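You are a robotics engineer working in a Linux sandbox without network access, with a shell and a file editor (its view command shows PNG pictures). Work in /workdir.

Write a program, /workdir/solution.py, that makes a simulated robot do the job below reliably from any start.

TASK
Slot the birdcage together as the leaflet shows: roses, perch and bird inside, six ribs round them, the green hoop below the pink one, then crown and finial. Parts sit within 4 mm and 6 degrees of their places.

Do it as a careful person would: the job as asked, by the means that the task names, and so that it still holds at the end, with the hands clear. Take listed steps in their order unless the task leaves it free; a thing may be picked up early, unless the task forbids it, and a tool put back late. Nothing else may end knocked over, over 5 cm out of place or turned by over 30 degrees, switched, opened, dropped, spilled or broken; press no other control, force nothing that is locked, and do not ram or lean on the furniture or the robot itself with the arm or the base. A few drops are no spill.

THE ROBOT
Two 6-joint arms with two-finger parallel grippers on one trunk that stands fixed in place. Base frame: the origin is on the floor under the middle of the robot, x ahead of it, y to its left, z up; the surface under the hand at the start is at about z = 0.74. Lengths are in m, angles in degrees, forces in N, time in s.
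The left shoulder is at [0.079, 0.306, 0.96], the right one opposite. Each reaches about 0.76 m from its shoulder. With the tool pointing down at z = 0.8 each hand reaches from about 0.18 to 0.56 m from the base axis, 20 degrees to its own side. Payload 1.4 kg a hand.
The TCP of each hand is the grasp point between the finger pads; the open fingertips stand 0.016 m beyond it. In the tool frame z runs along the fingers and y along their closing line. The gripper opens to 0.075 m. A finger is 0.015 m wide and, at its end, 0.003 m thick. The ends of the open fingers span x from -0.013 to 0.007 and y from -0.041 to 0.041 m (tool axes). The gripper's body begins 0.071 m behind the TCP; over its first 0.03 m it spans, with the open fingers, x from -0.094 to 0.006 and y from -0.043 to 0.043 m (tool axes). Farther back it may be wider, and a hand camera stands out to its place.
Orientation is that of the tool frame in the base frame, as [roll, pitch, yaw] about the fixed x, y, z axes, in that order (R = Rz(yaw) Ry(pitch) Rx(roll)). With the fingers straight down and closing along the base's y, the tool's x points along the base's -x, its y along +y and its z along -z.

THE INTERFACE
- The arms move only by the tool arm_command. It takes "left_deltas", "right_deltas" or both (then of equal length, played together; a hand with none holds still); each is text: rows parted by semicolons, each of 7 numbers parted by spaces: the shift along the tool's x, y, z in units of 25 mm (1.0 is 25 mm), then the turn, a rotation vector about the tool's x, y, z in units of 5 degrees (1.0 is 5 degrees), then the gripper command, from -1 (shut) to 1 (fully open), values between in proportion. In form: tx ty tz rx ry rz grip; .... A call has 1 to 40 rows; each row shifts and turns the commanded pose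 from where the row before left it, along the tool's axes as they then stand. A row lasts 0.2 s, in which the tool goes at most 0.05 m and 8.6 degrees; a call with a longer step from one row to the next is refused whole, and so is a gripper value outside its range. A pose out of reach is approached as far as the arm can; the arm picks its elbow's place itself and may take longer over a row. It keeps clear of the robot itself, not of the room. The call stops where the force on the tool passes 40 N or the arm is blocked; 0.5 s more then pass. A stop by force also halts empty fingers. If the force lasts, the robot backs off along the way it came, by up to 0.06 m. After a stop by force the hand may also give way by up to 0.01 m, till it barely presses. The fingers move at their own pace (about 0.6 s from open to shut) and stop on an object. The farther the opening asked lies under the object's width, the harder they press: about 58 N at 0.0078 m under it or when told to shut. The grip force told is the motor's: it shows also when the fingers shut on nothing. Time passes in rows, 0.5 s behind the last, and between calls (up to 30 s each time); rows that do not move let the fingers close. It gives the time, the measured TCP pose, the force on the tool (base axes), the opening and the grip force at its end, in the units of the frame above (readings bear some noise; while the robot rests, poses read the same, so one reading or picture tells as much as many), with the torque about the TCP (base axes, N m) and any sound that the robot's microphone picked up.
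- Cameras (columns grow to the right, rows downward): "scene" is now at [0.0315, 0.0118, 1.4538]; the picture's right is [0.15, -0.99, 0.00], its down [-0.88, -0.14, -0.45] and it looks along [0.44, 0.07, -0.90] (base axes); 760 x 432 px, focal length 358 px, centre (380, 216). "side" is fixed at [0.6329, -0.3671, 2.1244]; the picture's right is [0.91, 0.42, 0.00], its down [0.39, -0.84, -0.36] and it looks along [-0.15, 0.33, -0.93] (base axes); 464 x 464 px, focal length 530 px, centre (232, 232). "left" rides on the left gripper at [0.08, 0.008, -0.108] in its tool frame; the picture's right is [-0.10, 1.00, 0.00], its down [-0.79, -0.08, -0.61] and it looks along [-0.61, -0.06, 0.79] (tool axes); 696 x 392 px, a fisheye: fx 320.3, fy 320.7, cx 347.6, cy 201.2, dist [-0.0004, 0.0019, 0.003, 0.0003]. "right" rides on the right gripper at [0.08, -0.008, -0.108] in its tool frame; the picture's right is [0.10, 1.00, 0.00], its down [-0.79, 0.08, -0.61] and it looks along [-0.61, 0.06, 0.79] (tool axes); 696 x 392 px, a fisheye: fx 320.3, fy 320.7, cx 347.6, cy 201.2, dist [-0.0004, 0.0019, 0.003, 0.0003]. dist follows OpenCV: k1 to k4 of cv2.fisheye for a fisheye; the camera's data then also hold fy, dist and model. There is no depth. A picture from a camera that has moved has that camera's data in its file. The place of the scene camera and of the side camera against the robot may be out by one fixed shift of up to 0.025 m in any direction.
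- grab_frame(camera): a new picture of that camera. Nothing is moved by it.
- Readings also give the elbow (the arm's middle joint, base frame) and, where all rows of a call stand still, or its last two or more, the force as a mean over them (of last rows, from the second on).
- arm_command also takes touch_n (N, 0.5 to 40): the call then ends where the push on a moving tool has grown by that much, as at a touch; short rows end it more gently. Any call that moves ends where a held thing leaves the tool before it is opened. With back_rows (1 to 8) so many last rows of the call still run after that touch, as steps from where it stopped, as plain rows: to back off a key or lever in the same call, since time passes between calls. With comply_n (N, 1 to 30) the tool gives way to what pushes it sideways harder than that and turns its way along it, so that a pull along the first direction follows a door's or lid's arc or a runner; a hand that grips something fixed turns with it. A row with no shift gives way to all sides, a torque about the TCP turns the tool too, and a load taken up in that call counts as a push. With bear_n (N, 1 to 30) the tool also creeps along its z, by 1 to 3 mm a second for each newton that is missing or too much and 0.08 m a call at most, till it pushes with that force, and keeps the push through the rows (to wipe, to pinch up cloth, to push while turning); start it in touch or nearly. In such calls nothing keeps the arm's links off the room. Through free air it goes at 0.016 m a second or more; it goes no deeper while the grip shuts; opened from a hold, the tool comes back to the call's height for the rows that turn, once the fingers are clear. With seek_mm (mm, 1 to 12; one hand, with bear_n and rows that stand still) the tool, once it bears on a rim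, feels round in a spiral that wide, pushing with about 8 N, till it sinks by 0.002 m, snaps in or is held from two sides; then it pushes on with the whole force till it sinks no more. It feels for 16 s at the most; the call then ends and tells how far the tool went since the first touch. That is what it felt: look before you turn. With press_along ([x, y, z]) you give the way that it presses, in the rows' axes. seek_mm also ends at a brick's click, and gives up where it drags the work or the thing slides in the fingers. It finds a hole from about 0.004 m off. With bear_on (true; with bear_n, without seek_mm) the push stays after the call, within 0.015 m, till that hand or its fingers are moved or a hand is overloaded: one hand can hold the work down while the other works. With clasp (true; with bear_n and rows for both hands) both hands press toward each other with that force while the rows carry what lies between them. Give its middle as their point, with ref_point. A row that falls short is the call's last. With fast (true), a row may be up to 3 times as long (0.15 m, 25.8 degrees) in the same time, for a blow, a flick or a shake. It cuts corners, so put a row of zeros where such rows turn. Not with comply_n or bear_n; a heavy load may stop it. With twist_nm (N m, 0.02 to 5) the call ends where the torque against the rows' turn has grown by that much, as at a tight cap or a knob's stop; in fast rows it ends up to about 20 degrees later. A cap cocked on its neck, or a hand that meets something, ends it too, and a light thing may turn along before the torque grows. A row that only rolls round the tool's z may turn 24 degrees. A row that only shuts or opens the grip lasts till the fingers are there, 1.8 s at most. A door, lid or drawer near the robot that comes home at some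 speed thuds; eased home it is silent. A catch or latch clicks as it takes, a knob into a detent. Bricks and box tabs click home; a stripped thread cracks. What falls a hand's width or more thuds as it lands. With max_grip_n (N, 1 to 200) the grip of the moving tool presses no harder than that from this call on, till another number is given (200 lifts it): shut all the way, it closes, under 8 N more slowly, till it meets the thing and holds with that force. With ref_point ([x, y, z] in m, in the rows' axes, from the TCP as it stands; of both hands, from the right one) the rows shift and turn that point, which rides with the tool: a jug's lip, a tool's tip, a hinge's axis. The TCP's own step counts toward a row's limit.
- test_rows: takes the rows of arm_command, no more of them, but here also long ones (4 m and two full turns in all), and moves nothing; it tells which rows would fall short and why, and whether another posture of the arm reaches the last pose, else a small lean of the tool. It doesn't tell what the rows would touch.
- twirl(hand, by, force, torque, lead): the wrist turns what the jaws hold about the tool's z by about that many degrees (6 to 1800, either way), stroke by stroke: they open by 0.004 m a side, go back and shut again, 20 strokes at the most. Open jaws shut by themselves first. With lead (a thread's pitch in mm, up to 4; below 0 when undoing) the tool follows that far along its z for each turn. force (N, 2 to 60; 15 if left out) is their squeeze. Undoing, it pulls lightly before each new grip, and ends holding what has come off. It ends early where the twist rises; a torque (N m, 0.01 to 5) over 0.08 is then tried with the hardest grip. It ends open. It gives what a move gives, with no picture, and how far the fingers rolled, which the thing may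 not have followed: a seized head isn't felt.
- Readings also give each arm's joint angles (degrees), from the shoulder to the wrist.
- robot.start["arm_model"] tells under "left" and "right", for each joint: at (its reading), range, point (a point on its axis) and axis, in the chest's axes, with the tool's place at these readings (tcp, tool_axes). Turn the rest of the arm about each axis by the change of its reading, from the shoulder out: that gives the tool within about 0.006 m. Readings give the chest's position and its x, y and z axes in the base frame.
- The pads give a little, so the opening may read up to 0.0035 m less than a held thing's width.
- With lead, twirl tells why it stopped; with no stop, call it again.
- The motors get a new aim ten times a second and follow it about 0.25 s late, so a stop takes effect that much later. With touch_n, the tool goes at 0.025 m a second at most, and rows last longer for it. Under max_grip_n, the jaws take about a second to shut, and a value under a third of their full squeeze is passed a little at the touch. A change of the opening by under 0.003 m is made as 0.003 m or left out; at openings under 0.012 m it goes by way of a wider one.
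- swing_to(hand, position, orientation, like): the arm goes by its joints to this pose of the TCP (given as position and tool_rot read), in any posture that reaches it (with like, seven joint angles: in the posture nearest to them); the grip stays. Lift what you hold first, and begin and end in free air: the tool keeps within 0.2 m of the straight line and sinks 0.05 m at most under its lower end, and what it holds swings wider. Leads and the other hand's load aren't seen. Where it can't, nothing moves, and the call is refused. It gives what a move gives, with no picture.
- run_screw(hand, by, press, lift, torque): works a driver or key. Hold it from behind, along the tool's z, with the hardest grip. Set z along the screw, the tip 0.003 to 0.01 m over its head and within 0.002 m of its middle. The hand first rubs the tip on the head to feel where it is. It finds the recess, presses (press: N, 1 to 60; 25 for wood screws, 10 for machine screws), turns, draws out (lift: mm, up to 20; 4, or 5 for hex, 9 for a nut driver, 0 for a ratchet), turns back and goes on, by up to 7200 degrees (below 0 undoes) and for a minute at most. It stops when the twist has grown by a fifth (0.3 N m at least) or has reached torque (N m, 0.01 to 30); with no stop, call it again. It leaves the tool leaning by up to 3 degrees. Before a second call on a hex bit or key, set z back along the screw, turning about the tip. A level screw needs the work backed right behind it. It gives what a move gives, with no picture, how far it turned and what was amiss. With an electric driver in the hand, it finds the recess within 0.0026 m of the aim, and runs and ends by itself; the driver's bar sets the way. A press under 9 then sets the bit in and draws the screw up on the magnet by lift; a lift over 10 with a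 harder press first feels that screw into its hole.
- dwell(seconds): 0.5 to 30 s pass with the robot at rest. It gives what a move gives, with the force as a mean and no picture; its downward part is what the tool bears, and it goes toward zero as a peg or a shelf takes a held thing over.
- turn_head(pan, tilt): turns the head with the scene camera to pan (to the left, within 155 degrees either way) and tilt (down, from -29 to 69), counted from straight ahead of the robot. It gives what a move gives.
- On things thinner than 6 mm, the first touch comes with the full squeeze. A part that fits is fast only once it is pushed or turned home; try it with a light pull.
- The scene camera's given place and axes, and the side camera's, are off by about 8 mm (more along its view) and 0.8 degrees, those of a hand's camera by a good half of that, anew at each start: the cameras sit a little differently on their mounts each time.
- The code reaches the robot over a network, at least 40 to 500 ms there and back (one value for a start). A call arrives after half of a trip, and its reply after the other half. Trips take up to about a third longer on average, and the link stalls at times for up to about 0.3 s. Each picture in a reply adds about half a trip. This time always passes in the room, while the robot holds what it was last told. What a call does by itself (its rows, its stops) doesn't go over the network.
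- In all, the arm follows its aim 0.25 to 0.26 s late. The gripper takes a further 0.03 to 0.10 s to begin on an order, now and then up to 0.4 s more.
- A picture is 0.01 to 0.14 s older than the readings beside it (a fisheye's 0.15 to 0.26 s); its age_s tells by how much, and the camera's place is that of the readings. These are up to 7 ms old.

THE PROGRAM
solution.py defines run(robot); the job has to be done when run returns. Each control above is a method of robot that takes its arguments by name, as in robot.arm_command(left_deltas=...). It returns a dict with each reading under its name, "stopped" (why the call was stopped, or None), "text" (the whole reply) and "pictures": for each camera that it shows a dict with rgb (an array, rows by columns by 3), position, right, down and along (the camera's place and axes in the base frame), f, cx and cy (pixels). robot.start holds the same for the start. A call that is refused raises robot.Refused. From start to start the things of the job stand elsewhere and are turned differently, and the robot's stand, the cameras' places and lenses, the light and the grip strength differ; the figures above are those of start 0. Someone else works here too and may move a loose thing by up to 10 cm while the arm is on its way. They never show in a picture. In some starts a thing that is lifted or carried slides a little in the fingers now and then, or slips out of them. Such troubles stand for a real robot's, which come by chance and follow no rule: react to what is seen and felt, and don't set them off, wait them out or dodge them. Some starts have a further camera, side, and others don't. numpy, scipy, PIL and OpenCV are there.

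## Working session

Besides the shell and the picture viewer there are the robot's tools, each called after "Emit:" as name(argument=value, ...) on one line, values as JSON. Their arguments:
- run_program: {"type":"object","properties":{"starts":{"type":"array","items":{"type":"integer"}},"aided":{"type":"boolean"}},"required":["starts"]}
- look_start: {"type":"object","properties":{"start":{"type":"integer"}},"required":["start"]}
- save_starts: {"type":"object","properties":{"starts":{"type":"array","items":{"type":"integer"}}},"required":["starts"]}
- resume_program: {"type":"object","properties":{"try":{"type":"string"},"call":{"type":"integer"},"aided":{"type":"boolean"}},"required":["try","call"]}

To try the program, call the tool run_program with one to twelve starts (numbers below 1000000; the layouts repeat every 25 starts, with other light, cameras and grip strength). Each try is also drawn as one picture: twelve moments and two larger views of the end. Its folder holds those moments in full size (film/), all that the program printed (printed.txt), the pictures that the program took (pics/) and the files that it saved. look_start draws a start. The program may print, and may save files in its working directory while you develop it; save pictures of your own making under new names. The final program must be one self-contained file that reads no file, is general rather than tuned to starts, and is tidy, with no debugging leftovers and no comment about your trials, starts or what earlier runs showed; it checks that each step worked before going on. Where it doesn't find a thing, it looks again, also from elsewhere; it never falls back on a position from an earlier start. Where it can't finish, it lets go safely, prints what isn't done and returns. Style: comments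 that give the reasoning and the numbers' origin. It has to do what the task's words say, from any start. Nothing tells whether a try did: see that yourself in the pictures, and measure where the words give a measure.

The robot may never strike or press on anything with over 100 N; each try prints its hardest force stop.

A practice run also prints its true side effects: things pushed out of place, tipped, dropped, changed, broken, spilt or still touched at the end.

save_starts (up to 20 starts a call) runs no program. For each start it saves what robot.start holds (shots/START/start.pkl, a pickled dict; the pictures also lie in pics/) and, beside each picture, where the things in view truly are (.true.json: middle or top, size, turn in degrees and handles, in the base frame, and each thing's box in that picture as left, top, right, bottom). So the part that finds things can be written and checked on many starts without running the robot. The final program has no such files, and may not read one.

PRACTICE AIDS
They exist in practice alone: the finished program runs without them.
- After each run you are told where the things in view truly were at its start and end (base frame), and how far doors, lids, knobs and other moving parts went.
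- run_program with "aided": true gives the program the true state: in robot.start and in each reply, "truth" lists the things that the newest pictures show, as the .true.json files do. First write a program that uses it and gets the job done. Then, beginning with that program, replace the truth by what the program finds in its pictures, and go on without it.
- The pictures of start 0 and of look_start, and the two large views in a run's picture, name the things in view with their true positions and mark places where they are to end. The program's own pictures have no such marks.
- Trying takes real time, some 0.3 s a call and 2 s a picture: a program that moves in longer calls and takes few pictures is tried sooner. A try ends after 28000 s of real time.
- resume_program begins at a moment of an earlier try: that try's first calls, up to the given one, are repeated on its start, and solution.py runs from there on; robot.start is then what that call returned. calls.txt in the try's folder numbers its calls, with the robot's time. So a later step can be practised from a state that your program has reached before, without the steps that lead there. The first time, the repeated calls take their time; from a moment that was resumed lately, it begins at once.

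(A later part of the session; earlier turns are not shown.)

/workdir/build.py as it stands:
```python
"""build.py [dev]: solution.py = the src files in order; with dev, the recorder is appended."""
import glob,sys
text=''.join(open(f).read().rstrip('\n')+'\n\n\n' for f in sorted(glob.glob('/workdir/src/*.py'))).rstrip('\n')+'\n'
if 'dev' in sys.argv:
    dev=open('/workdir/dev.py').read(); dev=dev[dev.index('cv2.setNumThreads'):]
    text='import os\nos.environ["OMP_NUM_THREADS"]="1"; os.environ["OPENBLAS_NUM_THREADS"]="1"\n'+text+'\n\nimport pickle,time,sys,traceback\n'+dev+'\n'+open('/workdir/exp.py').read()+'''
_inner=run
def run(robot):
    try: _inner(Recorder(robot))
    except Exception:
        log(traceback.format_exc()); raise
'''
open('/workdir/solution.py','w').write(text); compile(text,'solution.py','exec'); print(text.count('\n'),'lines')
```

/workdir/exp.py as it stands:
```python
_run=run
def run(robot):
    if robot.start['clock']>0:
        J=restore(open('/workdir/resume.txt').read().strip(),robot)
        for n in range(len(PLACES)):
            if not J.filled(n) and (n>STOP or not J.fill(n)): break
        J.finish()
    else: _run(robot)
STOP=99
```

```bash
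cd /workdir && wc -l src/*.py dev.py exp.py build.py
```

```text
    99 src/a_geom.py
    70 src/b_view.py
    82 src/c_board.py
   127 src/d_arm.py
   173 src/e_shapes.py
   256 src/f_fit.py
   152 src/g_room.py
   158 src/h_rig.py
   185 src/i_grasps.py
   175 src/j_find.py
   192 src/k_plan.py
   541 src/l_job.py
    87 dev.py
     9 exp.py
    13 build.py
  2319 total
```

```bash
cd /workdir && cat src/l_job.py
```

```text
# ----------------------------------------------------------------------------------------------
# The job
# ----------------------------------------------------------------------------------------------

TOUCH = 10              # N; the force that the motors tell wanders by about 4
PRESENT = 0.45          # the support of an outline that is there is 0.5 to 0.9, of one that isn't under 0.3


class Part:
    """T is where it is (None if that isn't known); place is the number of the place that it fills, if any."""

    def __init__(self, kind):
        self.kind, self.solid, self.T, self.place, self.views = kind, SOLIDS[kind], None, None, []


class Hold:
    """A part in a hand. P is its pose in the tool, centre the point between the pads in the tool."""

    def __init__(self, hand, part, P, grasp, width):
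        self.hand, self.part, self.P, self.width = hand, part, P, width
        self.grasp_width, self.rest, self.support = grasp.width, part.T[:3, :3], 0.0

    def stance(self):
        return Stance(0.0, self.hand, Grasp(inverse(self.P), max(self.grasp_width, round(self.width)), 0.0), None, None, None)


# Base frame. Parked, a hand is high and to its own side; from the lookouts the cameras cover the table between them.
PARKED = {hand: pose(tool_turn(0, 10), [290, side * 380, 1010]) for hand, side in zip(HANDS, (1, -1))}
LOOKOUTS = [(260, 180, 0, -15), (260, 400, 0, -15), (330, 60, -60, 0), (420, 330, -70, 10), (400, 250, 60, 0), (250, 0, -20, -25)]


class Job:
    def __init__(self, robot):
        self.rig, self.hold = Rig(robot), None
        self.parts = [Part(kind) for kind, _ in PLACES]
        self.failed = []        # tool poses from which a pick didn't work

    # -- What stands where ---------------------------------------------------------------------

    def things(self, *but):
        if self.hold:
            self.hold.part.T = self.rig.tool(self.hold.hand) @ self.hold.P
        return [(FIXTURES, np.eye(4))] + [(p.solid, p.T) for p in self.parts if p.T is not None and p not in but]

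    def wobbly(self):
        """The parts that stand on the tips of their pegs. A touch topples them, and then they may roll off the table."""
        return [p for p in self.parts if p.kind in PEG_DEPTH and p.T is not None and p.T[2, 2] > 0.99 and p.T[2, 3] < 10]

    def room(self, *but, other_arm=None):
        halos = [(p.solid, shifted(p.T, 3 * heading(a))) for p in self.wobbly() if p not in but for a in range(0, 360, 90)]
        return Room(self.rig.board, self.things(*but) + halos, other_arm)

    def look(self, camera):
        return self.rig.look(camera, self.things())

    def target(self, number):
        """A place, set by the part that bears it where that one has play in its own seat."""
        kind, T = PLACES[number]
        for part in self.parts:
            if part.place is not None and (kind, part.kind) in (("bird", "perch"), ("finial", "crown")):
                base = PLACES[part.place][1]
                return pose(T[:3, :3], carry(part.T, T[:3, 3] - base[:3, 3]))
        return T

    # -- Getting about -------------------------------------------------------------------------

    def travel(self, hand, goal, opening=None):
        rig, other = self.rig, OTHER[hand]
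        for attempt in range(2):
            carried = [self.hold.part] if self.hold and self.hold.hand == hand else []
            room = self.room(*carried, other_arm=rig.balls(other))
            load = (self.hold.part.solid, self.hold.P) if carried else None
            if room.clearance(hand, goal[None], opening or rig.opening(hand), load)[0] > (0 if attempt or self.hold else -5):
                way = find_way(room, hand, rig.tool(hand), goal, rig.opening(hand), load)
                if way is not None:
                    stopped = rig.follow(hand, way, opening=opening)
                    if stopped:
                        raise Trouble("the %s hand was stopped on its way: %s" % (hand, stopped))
                    return
            if attempt or (self.hold and self.hold.hand == other):
                break
            self.park(other, alone=True)
        raise Trouble("no clear way for the %s hand" % hand)

    def park(self, hand, alone=False):
        goal = inverse(self.rig.board) @ PARKED[hand]
        if np.abs(step_between(self.rig.tool(hand), goal)).max() < 15:
            return
        if not alone:
            return self.travel(hand, goal)
        room = self.room(other_arm=self.rig.balls(OTHER[hand]))
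        way = find_way(room, hand, self.rig.tool(hand), goal, self.rig.opening(hand))
        if way is None or self.rig.follow(hand, way):
            raise Trouble("the %s hand can't get out of the way" % hand)

    def make_room(self, hand, poses):
        """Parks the other hand if it stands near any of these poses of this one."""
        room = Room(self.rig.board, [], self.rig.balls(OTHER[hand]))
        if room.arm_gaps(*arm_balls(hand, self.rig.board, np.array(poses), WIDEST)).min() < 25:
            self.park(OTHER[hand])

    def watch(self, hand, points, but=(), holder_poses=()):
        """Brings an empty hand to where it sees these points. Returns whether it got there."""
        rig, other = self.rig, OTHER[hand]
        poses = np.array([rig.tool(other), *holder_poses])
        centres, radii = arm_balls(other, rig.board, poses, rig.opening(other) + SPARE)
        room = self.room(other_arm=(centres.reshape(-1, 3), np.tile(radii, len(poses))))
        screens = self.things(*but) + [(gripper_solid(round(rig.opening(other))), poses[min(1, len(poses) - 1)]),
                                       (BEAM, inverse(rig.board))]
        across = points.mean(0) - carry(poses[1], MOUNT[other][:3, 3]) if len(holder_poses) else None
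        for goal in vantages(room, hand, rig.tool(hand), points, screens, (centres[0, radii > 20], radii[radii > 20]), across)[:3]:
            if np.abs(step_between(rig.tool(hand), goal)).max() < 12:
                return True
            way = find_way(self.room(other_arm=rig.balls(other)), hand, rig.tool(hand), goal, rig.opening(hand))
            if way is not None:
                if rig.follow(hand, way):
                    raise Trouble("the %s hand was stopped on its way" % hand)
                return True
        return False

    # -- Finding -------------------------------------------------------------------------------

    def lost(self, kind=None):
        return [p for p in self.parts if p.T is None and kind in (None, p.kind)]

    def loose(self, kind):
        return [p for p in self.parts if p.kind == kind and p.place is None and p.T is not None]

    def spot(self, views):
        """Looks for all lost parts in these views: first where they are laid out or belong, then anywhere."""
        views = [view for view in views if view.located]
        open_places = [(kind, self.target(number)) for number, (kind, _) in enumerate(PLACES) if not self.filled(number)]
        for kind, T in [*(("rib", T) for T in IN_RACK), *ON_RAILS.items(), *open_places[:1]]:
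            if self.lost(kind) and all(p.T is None or difference(kind, p.T, T)[0] > 15 for p in self.parts if p.kind == kind):
                fit = fit_solid(SOLIDS[kind], T, spread_of([1, 1, 0.3], [0.7, 0.7, 1]), views, self.things(), tries=300)
                if fit.count > 40 and fit.support > PRESENT:
                    self.lost(kind)[0].T = fit.T
        # Big parts come first, so that they aren't taken for small ones of their colour.
        for kind in ("green hoop", "pink hoop", "crown", "bird", "rose", "perch", "rib", "finial"):
            lost = self.lost(kind)
            for part, sighting in zip(lost, sightings(views, kind, self.things(), len(lost)) if lost else ()):
                part.views = sorted(views, key=lambda view: np.linalg.norm((view.T - sighting.T)[:3, 3]))
                part.T = at_rest(kind, sighting.T, part.views[0].T[:3, 3])

    def search(self, kind=None, earlier=()):
        """Looks from one place after another till all parts, or one of this kind, are found. Returns whether they are."""
        def lookouts():
            for hand in HANDS:
                self.park(hand)
            yield [self.look(camera) for camera in (*HANDS, "scene")] + list(earlier)
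            for x, y, towards, tilt in LOOKOUTS:
                views = []
                for hand, side in zip(HANDS, (1, -1)):
                    with contextlib.suppress(Trouble):
                        goal = pose(tool_turn(side * towards, tilt), [x, side * y, 990])
                        self.travel(hand, inverse(self.rig.board) @ goal, WIDEST)
                        views.append(self.look(hand))
                yield views

        missing = len(self.lost(kind))
        for views in lookouts():
            self.spot(views)
            if len(self.lost(kind)) < (missing if kind else 1):
                return True
        return False

    def sight(self, part, views):
        """Finds the part anew in close pictures, near where it was thought to be. Returns whether it is there."""
        kind, solid, known = part.kind, part.solid, self.things(part)
        middle, large = carry(part.T, solid.middle), solid.radius > 50
        earlier = [] if large else seen_by(part.views, middle)[:1]        # a second view tells the depth
        found = fit_solid(solid, part.T, about_middle(solid, part.T, [2, 2, 0.7], 2), views + earlier, known)
        if found.support < (PRESENT if large else 0.8):
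            showing = seen_by(views, middle)
            tries = [sight_at(showing + more, kind, showing[0].pixels(middle), known, [part.T])
                     for more in ([earlier, []] if earlier else [[]]) if showing]
            found = next((s for s in tries if s.score > max(CONVINCING - 0.05, tries[-1].score - 0.06)), None)
        if found is None:
            part.T = None
            self.spot(views)
            return False
        part.T, part.views = at_rest(kind, found.T, views[0].T[:3, 3]), views
        return True

    # -- Holding -------------------------------------------------------------------------------

    def check_grip(self):
        if self.rig.opening(self.hold.hand) < self.hold.width / 2:
            raise Trouble("the %s has left the fingers" % self.hold.part.kind)

    def measure(self, *watchers):
        """Finds the held part's pose in the hand, from the hand's own camera and any watchers'. Returns the views."""
        hold = self.hold
        self.check_grip()
        taken = [self.look(hand) for hand in (hold.hand, *watchers)]
        views = [view for view in taken if view is taken[0] or (view.located and taken[0].located)]
        tool, solid, known = self.rig.tool(hold.hand), hold.part.solid, self.things(hold.part)
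        for view in views:
            view.screens = views[-1].screens

        def fit(pivot, mm, degrees):
            T = tool @ nudged(hold.P, np.r_[0, 0, 0, 0, pivot, 0], Z * 7)
            spread = spread_at(spread_of(mm, degrees, tool[:3, :3]), T[:3, 3] - carry(tool, Z * 7))
            return fit_solid(solid, T, spread, views, known)

        # Between flat pads a part can slide along them and pivot about their closing line, but hardly do more.
        loose = 0.5 if solid.radius > 50 else 1.0
        best = fit(0, [1.2, 0.7, 1.2], np.array([2, 3, 2]) * loose)
        if best.support < 0.7:
            others = [fit(pivot, [4, 1, 4], np.array([5, 9, 5]) * loose) for pivot in (0, -20 * loose, 20 * loose)]
            if max(f.support for f in [best, *others]) < PRESENT:
                others += [fit(pivot, [5, 1, 5], [6, 9, 6]) for pivot in (-90, -65, -40, -20, 20, 40, 65, 90)]
            other = max(others, key=lambda f: f.support)
            best = other if other.support > best.support + 0.07 else best
        if best.support > 0.3 and best.count > 30:
            hold.P = inverse(tool) @ best.T
        hold.part.T, hold.support = tool @ hold.P, best.support
        return taken

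    def close_on(self, part, stance):
        """From the stand-off, goes in along the fingers and shuts them. Returns the new hold."""
        rig, hand, tool = self.rig, stance.hand, stance.tool
        rig.settle(hand, stand_off(stance), 2.0)
        if rig.move(hand, tool, pace=5, touch_n=TOUCH) and np.linalg.norm(step_between(rig.tool(hand), tool)[:3]) > 3:
            rig.shift(hand, 25 * stance.away)
            raise Trouble("the %s hand met something on its way in to the %s" % (hand, part.kind))
        rig.settle(hand, tool, 1.5, tries=2)
        # Jaws that shut fast or hard on a small round thing can shoot it across the room; under 8 N they shut slowly.
        for force in [200] if part.solid.radius > 50 else [7, 25 if part.kind == "bird" else 200]:
            rig.set_jaws(hand, 0, force)
            width = rig.opening(hand)
            if not stance.grasp.width / 2 - 0.5 < width < stance.grasp.width + 6:
                rig.set_jaws(hand, stance.opening)
                rig.shift(hand, STAND_OFF * stance.away)
                raise Trouble("the fingers shut to %.0f mm on the %s" % (width, part.kind))
        # Shutting draws the part and the hand together along the closing line.
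        P = inverse(rig.tool(hand)) @ part.T
        off = (P @ inverse(inverse(tool) @ part.T))[1, 3]
        return Hold(hand, part, shifted(P, -Y * off), stance.grasp, width)

    def pick(self, part, stance):
        """Returns without the part if it turns out to lie otherwise than was planned for."""
        rig, hand, planned = self.rig, stance.hand, part.T
        self.make_room(hand, [stance.tool, stand_off(stance)])
        self.travel(hand, stand_off(stance), stance.opening)
        views, skin = [self.look(hand)], carry(planned, part.solid.skin(5.0))
        if unhidden(views[0], skin, views[0].screens).mean() < (0.15 if part.solid.radius > 50 else 0.6):
            views[:0] = [self.look(OTHER[hand])] if self.watch(OTHER[hand], skin, [part], [rig.tool(hand), stance.tool]) else []
        if not self.sight(part, views):
            raise Trouble("the %s is no longer where it was" % part.kind)
        apart, turned = difference(part.kind, planned, part.T)
        if apart > 7 or turned > 12:
            return
        # The hand follows the part's shift and its turn about the vertical; a fitted lean is too unsure to follow.
        twin = min(twins(part.kind), key=lambda t: np.linalg.norm(step_between(planned, part.T @ t)[3:]))
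        part.T, pads = part.T @ twin, carry(stance.tool, Z * 7)
        step = np.r_[carry(part.T @ inverse(planned), pads) - pads, 0, 0, step_between(planned, part.T)[5]]
        tool = nudged(stance.tool, step, pads)
        tools = moved([tool] * 4, np.outer(range(4), Z))
        gaps = self.room(part).clearance(hand, tools, stance.opening)
        if gaps.max() < 0.5:
            raise Trouble("the fingers have no room at the %s" % part.kind)
        tool = tools[np.argmax(gaps > min(2.0, gaps.max() - 0.3))]
        self.hold, part.place, part.views = self.close_on(part, stance._replace(tool=tool)), None, []
< truncated 78 characters >part) else 0), pace=8):
            raise Trouble("the %s could not be lifted" % part.kind)
        self.measure()

    @staticmethod
    def in_cage(part):
        return np.hypot(*part.T[:2, 3]) < SLOT_RADIUS + 10 and part.T[2, 2] > 0.9

    def let_go(self, stance):
        hand, self.hold.part.T = self.hold.hand, self.rig.tool(self.hold.hand) @ self.hold.P
        self.rig.set_jaws(hand, stance.opening)
        self.hold = None
        if self.rig.shift(hand, STAND_OFF * stance.away, pace=10):
            raise Trouble("the %s hand was stopped as it backed off" % hand)

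    def hand_over(self, meeting):
        rig, hold, taker = self.rig, self.hold, meeting.taker
        part, grasp_pose = hold.part, inverse(meeting.giver_tool @ hold.P) @ taker.tool
        self.make_room(hold.hand, [meeting.giver_tool])
        self.travel(hold.hand, meeting.giver_tool)
        self.travel(taker.hand, stand_off(taker), taker.opening)
        planned = hold.P
        view = self.measure(taker.hand)[1]
        if np.linalg.norm(carry(hold.P @ grasp_pose, Z * 7) - carry(planned @ grasp_pose, Z * 7)) > 6:
            return
        # What counts is where the part is as the taker sees it, whatever is amiss with either arm's place.
        fit = fit_solid(part.solid, part.T, about_middle(part.solid, part.T, 2.5, 1), [view], self.things(part))
        part.T = fit.T if fit.support > PRESENT else part.T
        new_hold = self.close_on(part, taker._replace(tool=part.T @ grasp_pose))
        new_hold.rest = hold.rest
        rig.set_jaws(hold.hand, min(hold.width + SPARE, WIDEST))
        self.hold = new_hold
        if rig.shift(hold.hand, -STAND_OFF * rig.tool(hold.hand)[:3, 2], pace=10):
            raise Trouble("the %s hand was stopped as it backed off" % hold.hand)
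        self.measure(hold.hand)
        self.park(hold.hand)

    def set_down(self, stance):
        hand, part = stance.hand, self.hold.part
        self.make_room(hand, [stance.tool, stand_off(stance)])
        self.travel(hand, shifted(stance.tool, Z * 15))
        self.measure()
        self.rig.shift(hand, -Z * (carry(part.T, part.solid.all_corners)[:, 2].min() + 0.5), pace=3, touch_n=TOUCH, pressing=True)
        self.let_go(stance)
        self.sight(part, [self.look(hand)])

    # -- Putting in ----------------------------------------------------------------------------

    def insert(self, number, stance):
        """Lowers the held part into its place, measuring before and after each push, and lets go once it is home."""
        rig, hold, hand = self.rig, self.hold, stance.hand
        part, kind, place = hold.part, hold.part.kind, stance.tool @ inverse(stance.grasp.G)
        entry, pegged = ENTRY[kind], kind in PEG_DEPTH or kind == "rib"
        tip = -Z * entry * pegged
        poses = [shifted(stance.tool, Z * (entry + 2)), stance.tool, stand_off(stance), shifted(stance.tool, Z * FREE[kind])]
        self.make_room(hand, poses)
        self.travel(hand, poses[-1])
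        near_tip = part.solid.skin(5.0)[part.solid.skin(5.0)[:, 2] < 12]
        watched = self.watch(OTHER[hand], carry(shifted(place, Z * (entry + 2)), near_tip), [part], poses)
        watchers = [OTHER[hand]] * watched

        def tool_for(height, aside=np.zeros(3)):
            R = (place @ inverse(hold.P))[:3, :3]
            if kind in ROUND:
                R = swing((rig.tool(hand) @ hold.P)[:3, 2], Z) @ rig.tool(hand)[:3, :3]
            return pose(R, place[:3, 3] + Z * height + aside - R @ hold.P[:3, 3])

        pushes = corrections = 0
        for _ in range(16):
            self.measure(*watchers)
            height, off = part.T[2, 3] - place[2, 3], (carry(part.T, tip) - place[:3, 3]) * [1, 1, 0]
            lean = difference(kind, place, part.T)[1]
            if height < 1.3 and np.linalg.norm(off) < 3:
                break
            if pushes >= 5 or lean > 15:
                rig.shift(hand, Z * max(FREE[kind] - height, 1), pace=5)
                raise Trouble("the %s doesn't go into its place" % kind)
            aside = heading(140.0 * pushes) * 1.2 * (pushes >= 2)
            if height < entry - 3 and np.linalg.norm(off) < 3:
                # It is in, but not home.
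                pushes += 1
                rig.move(hand, tool_for(-2.5), pace=2, touch_n=2 * TOUCH, pressing=True)
            elif entry + 0.5 < height < entry + 5.5 and lean < 4 and np.linalg.norm(off - aside) < 1.0 + 0.3 * corrections:
                # The arm strays by a millimetre as it sets off, and a peg sticks on a rim from that far off. So the
                # hand stirs a little when the peg should be half in: one that has stuck is then drawn over its hole.
                pushes, corrections, half_in = pushes + 1, 0, -Z * (height - entry + min(entry / 2, 5))
                rig.shift(hand, half_in, *(half_in + 2 * heading(np.arange(0, 361, 45))), half_in,
                          -Z * (height + 2 if pegged else min(height + 2, 14)), pace=2, touch_n=TOUCH, pressing=True)
            else:
                corrections += 1
                if height < entry + 0.5:
                    rig.shift(hand, Z * (entry + 3 - height), pace=4)
                goal = tool_for(entry + 2.5, aside)
                if joints_for(hand, rig.board @ goal)[1] < 0:
                    raise Trouble("the %s has turned too far in the fingers" % kind)
                if rig.move(hand, goal, pace=5 if height < entry + 20 else 10, touch_n=TOUCH) is None:
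                    rig.settle(hand, goal, 0.6, carry(hold.P, tip), 2)
        else:
            raise Trouble("the %s doesn't come to stand over its place" % kind)
        self.let_go(stance)
        self.verify(part, number, [self.look(camera) for camera in (hand, *watchers)])

    def verify(self, part, number, views):
        place, known = self.target(number), self.things(part)
        fit = fit_solid(part.solid, part.T, spread_of(2, 2), [view for view in views if view.located], known)
        apart, turned = difference(part.kind, place, fit.T)
        if fit.support < 0.3:
            part.T = None
            raise Trouble("the %s is not to be seen in its place" % part.kind)
        part.T = fit.T
        if apart > 3.5 or turned > 5:
            raise Trouble("the %s sits %.0f mm and %.0f degrees off its place" % (part.kind, apart, turned))
        part.place = number

    # -- Deciding what to do next --------------------------------------------------------------

    def picks(self, part):
        """The stances for picking a part up. Those that failed before, and those blinded by the beam, come later."""
        room, middle, beam = self.room(part), carry(part.T, part.solid.middle), [(BEAM, inverse(self.rig.board))]

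        def cost(stance):
            blind = not in_sight(carry(stand_off(stance), MOUNT[stance.hand][:3, 3]), middle[None], beam, ((), ()))[0]
            return stance.cost + 2 * blind + 2 * sum(np.abs(step_between(stance.tool, T)).max() < 20 for T in self.failed)

        # Where room is short, a narrow margin has to do, or a hold 2 mm higher up.
        found = next(filter(None, (either_hand(room, part.kind, shifted(part.T, Z * up), PICK_LIFT, GRASPS[part.kind], margin)
                                   for up, margin in ((0, 0.7), (0, 0.3), (2, 0.3), (2, 0.0)))), [])
        return sorted((s._replace(cost=cost(s)) for s in found), key=lambda s: s.cost)

    def placings(self, number, room, grasps, margins=(1.0, 0.4), any_way=False):
        """The stances for filling a place. A firm hold counts double here, and a camera below the fingers sees a peg best.

        With any_way the bird may go in facing elsewhere: once it stands, it can be taken better and turned."""
        kind, place = PLACES[number][0], self.target(number)
        turns = twins("rose" if any_way and kind == "bird" else kind)

        def cost(stance):
            turned = difference(kind, place, stance.tool @ inverse(stance.grasp.G))[1] if any_way else 0
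            return stance.cost + stance.grasp.cost / 2 + max(stance.tool[2, 0] + 0.6, 0) + (turned > 5) * (3 + turned / 45)

        found = next(filter(None, (either_hand(room, kind, place, FREE[kind], grasps, margin, turns) for margin in margins)), [])
        return sorted((s._replace(cost=cost(s)) for s in found), key=lambda s: s.cost)

    def in_the_way(self, part):
        """A wobbly part that this one would touch as it is lifted, or None."""
        swept = cKDTree(np.vstack([carry(part.T, part.solid.skin()) + Z * up for up in range(0, PICK_LIFT, 5)]))
        return next((other for other in self.wobbly() if part not in self.wobbly()
                     and swept.query(carry(other.T, other.solid.skin()))[0].min() < 5), None)

    def plan_pick(self, number):
        """Which loose part to take for a place, and from which stance."""
        kind = PLACES[number][0]
        loose = sorted(self.loose(kind), key=lambda p: np.hypot(*p.T[:2, 3]))
        for other in filter(None, map(self.in_the_way, loose)):
            for stance in self.picks(other)[:1]:
                return other, stance
        placings = self.placings(number, self.room(*filter(self.in_cage, loose)), GRASPS[kind])
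        # A rib that isn't in the rack may be in the way, so it comes first. The rack's near end is kept for the ribs
        # that the right hand can take straight to their slots; those that change hands come from its far end.
        choice = [p for p in loose if not in_box(p.T[:3, 3], RACK)] or loose[::max(len(loose) - 1, 1)]
        choice = [(part, picks) for part in choice for picks in [self.picks(part)] if picks]
        if not choice:
            raise Trouble("neither hand can get at the %s" % kind)
        plans = [(*direct, part) for part, picks in choice for direct in [direct_pick(picks, placings)] if direct]
        if min((plan[0] for plan in plans), default=99) > 9:
            (part, picks), room = choice[-1], self.room(choice[-1][0])
            if kind == "bird":
                grasps = [s.grasp for s in best_of_each(picks).values()][:60]
                ways = [direct_pick(picks, self.placings(number, room, grasps, any_way=True))]
            else:
                ways = [find_relay(room, kind, picks, placings, [part.T[:3, :3]])] if kind in ROUND else []
            ways += [find_meeting(room, kind, picks, placings)] if kind not in ("rose", "finial") else []
            plans += [(way[0] + 2, way[1], part) for way in ways if way] + [(99, picks[0], part)]
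        _, stance, part = min(plans, key=lambda plan: plan[0])
        return part, stance

    def fetch(self, number):
        for part in self.loose(PLACES[number][0]):
            apart, turned = difference(part.kind, self.target(number), part.T)
            if apart < 3 and turned < 4:
                # It has dropped into its place by itself.
                skin = carry(part.T, part.solid.skin(5.0))
                return self.verify(part, number, [self.look(hand) for hand in HANDS if self.watch(hand, skin, [part])])
        part, stance = self.plan_pick(number)
        try:
            self.pick(part, stance)
        except Trouble:
            self.failed.append(stance.tool)
            raise

    def pass_on(self, number):
        """Takes the held part one step on: into its place if this hold serves there, else towards a hold that does."""
        hold, kind = self.hold, self.hold.part.kind
        room, held = self.room(hold.part), hold.stance()
        if kind == PLACES[number][0]:
            for stance in self.placings(number, room, [held.grasp], [0.4], any_way=True):
                if stance.hand == hold.hand:
                    return self.insert(number, stance)
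        else:
            number = [kind for kind, _ in PLACES].index(kind)       # it was only in the way, and is set aside
        placings = self.placings(number, room, GRASPS[kind])
        relay = find_relay(room, kind, [held], placings, [hold.rest], 0.4) if kind in ROUND else None
        if relay:
            return self.set_down(relay.stance)
        meeting = (find_meeting(room, kind, [held], placings)
                   or find_meeting(room, kind, [held], go_betweens(kind, held, placings)))
        if meeting:
            return self.hand_over(meeting)
        self.put_down()

    def put_down(self):
        hold = self.hold
        stance = find_put_down(self.room(hold.part), hold.hand, hold.part.kind, hold.P, min(hold.width + SPARE, WIDEST))
        if stance is None:
            raise Trouble("there is nowhere to put the %s down" % hold.part.kind)
        self.set_down(stance)

    def regain(self):
        """After trouble: finds out whether the part is still in the hand."""
        if self.hold:
            try:
                self.check_grip()
            except Trouble:
                hand, self.hold.part.T, self.hold = self.hold.hand, None, None
                self.rig.set_jaws(hand, 20)

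    def filled(self, number):
        return any(part.place == number for part in self.parts)

    def fill(self, number):
        """Works at one place till it is filled. Returns whether it is."""
        kind, vain_searches = PLACES[number][0], 0
        for _ in range(20):
            try:
                if self.hold:
                    self.pass_on(number)
                elif self.lost(kind) and vain_searches < 2:
                    vain_searches += not self.search(kind)
                elif self.loose(kind):
                    self.fetch(number)
                else:
                    break
            except (Trouble, self.rig.robot.Refused, np.linalg.LinAlgError) as trouble:
                print("Trying again, as", trouble)
                self.regain()
            if self.filled(number):
                return True
        return False

    def assemble(self):
        self.search(earlier=self.rig.first_views)
        for number in range(len(PLACES)):
            if not self.filled(number) and not self.fill(number):
                return

    def finish(self):
        """Leaves both hands empty and clear of the work."""
        with contextlib.suppress(Trouble):
            if self.hold:
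                self.put_down()
        if self.hold:
            # There is no planned spot for it, so it is lowered till it touches and left there.
            hand = self.hold.hand
            self.rig.shift(hand, -Z * self.hold.part.T[2, 3], pace=5, touch_n=TOUCH / 2, pressing=True)
            with contextlib.suppress(Trouble):
                self.let_go(Stance(0, hand, None, None, min(self.hold.width + SPARE, WIDEST), -self.rig.tool(hand)[:3, 2]))
        for hand in HANDS:
            with contextlib.suppress(Trouble):
                self.park(hand)


def run(robot):
    job = Job(robot)
    job.assemble()
    job.finish()
    missing = [kind for number, (kind, _) in enumerate(PLACES) if not job.filled(number)]
    print("Not in place: " + ", ".join(missing) if missing else "The birdcage is together.")
```

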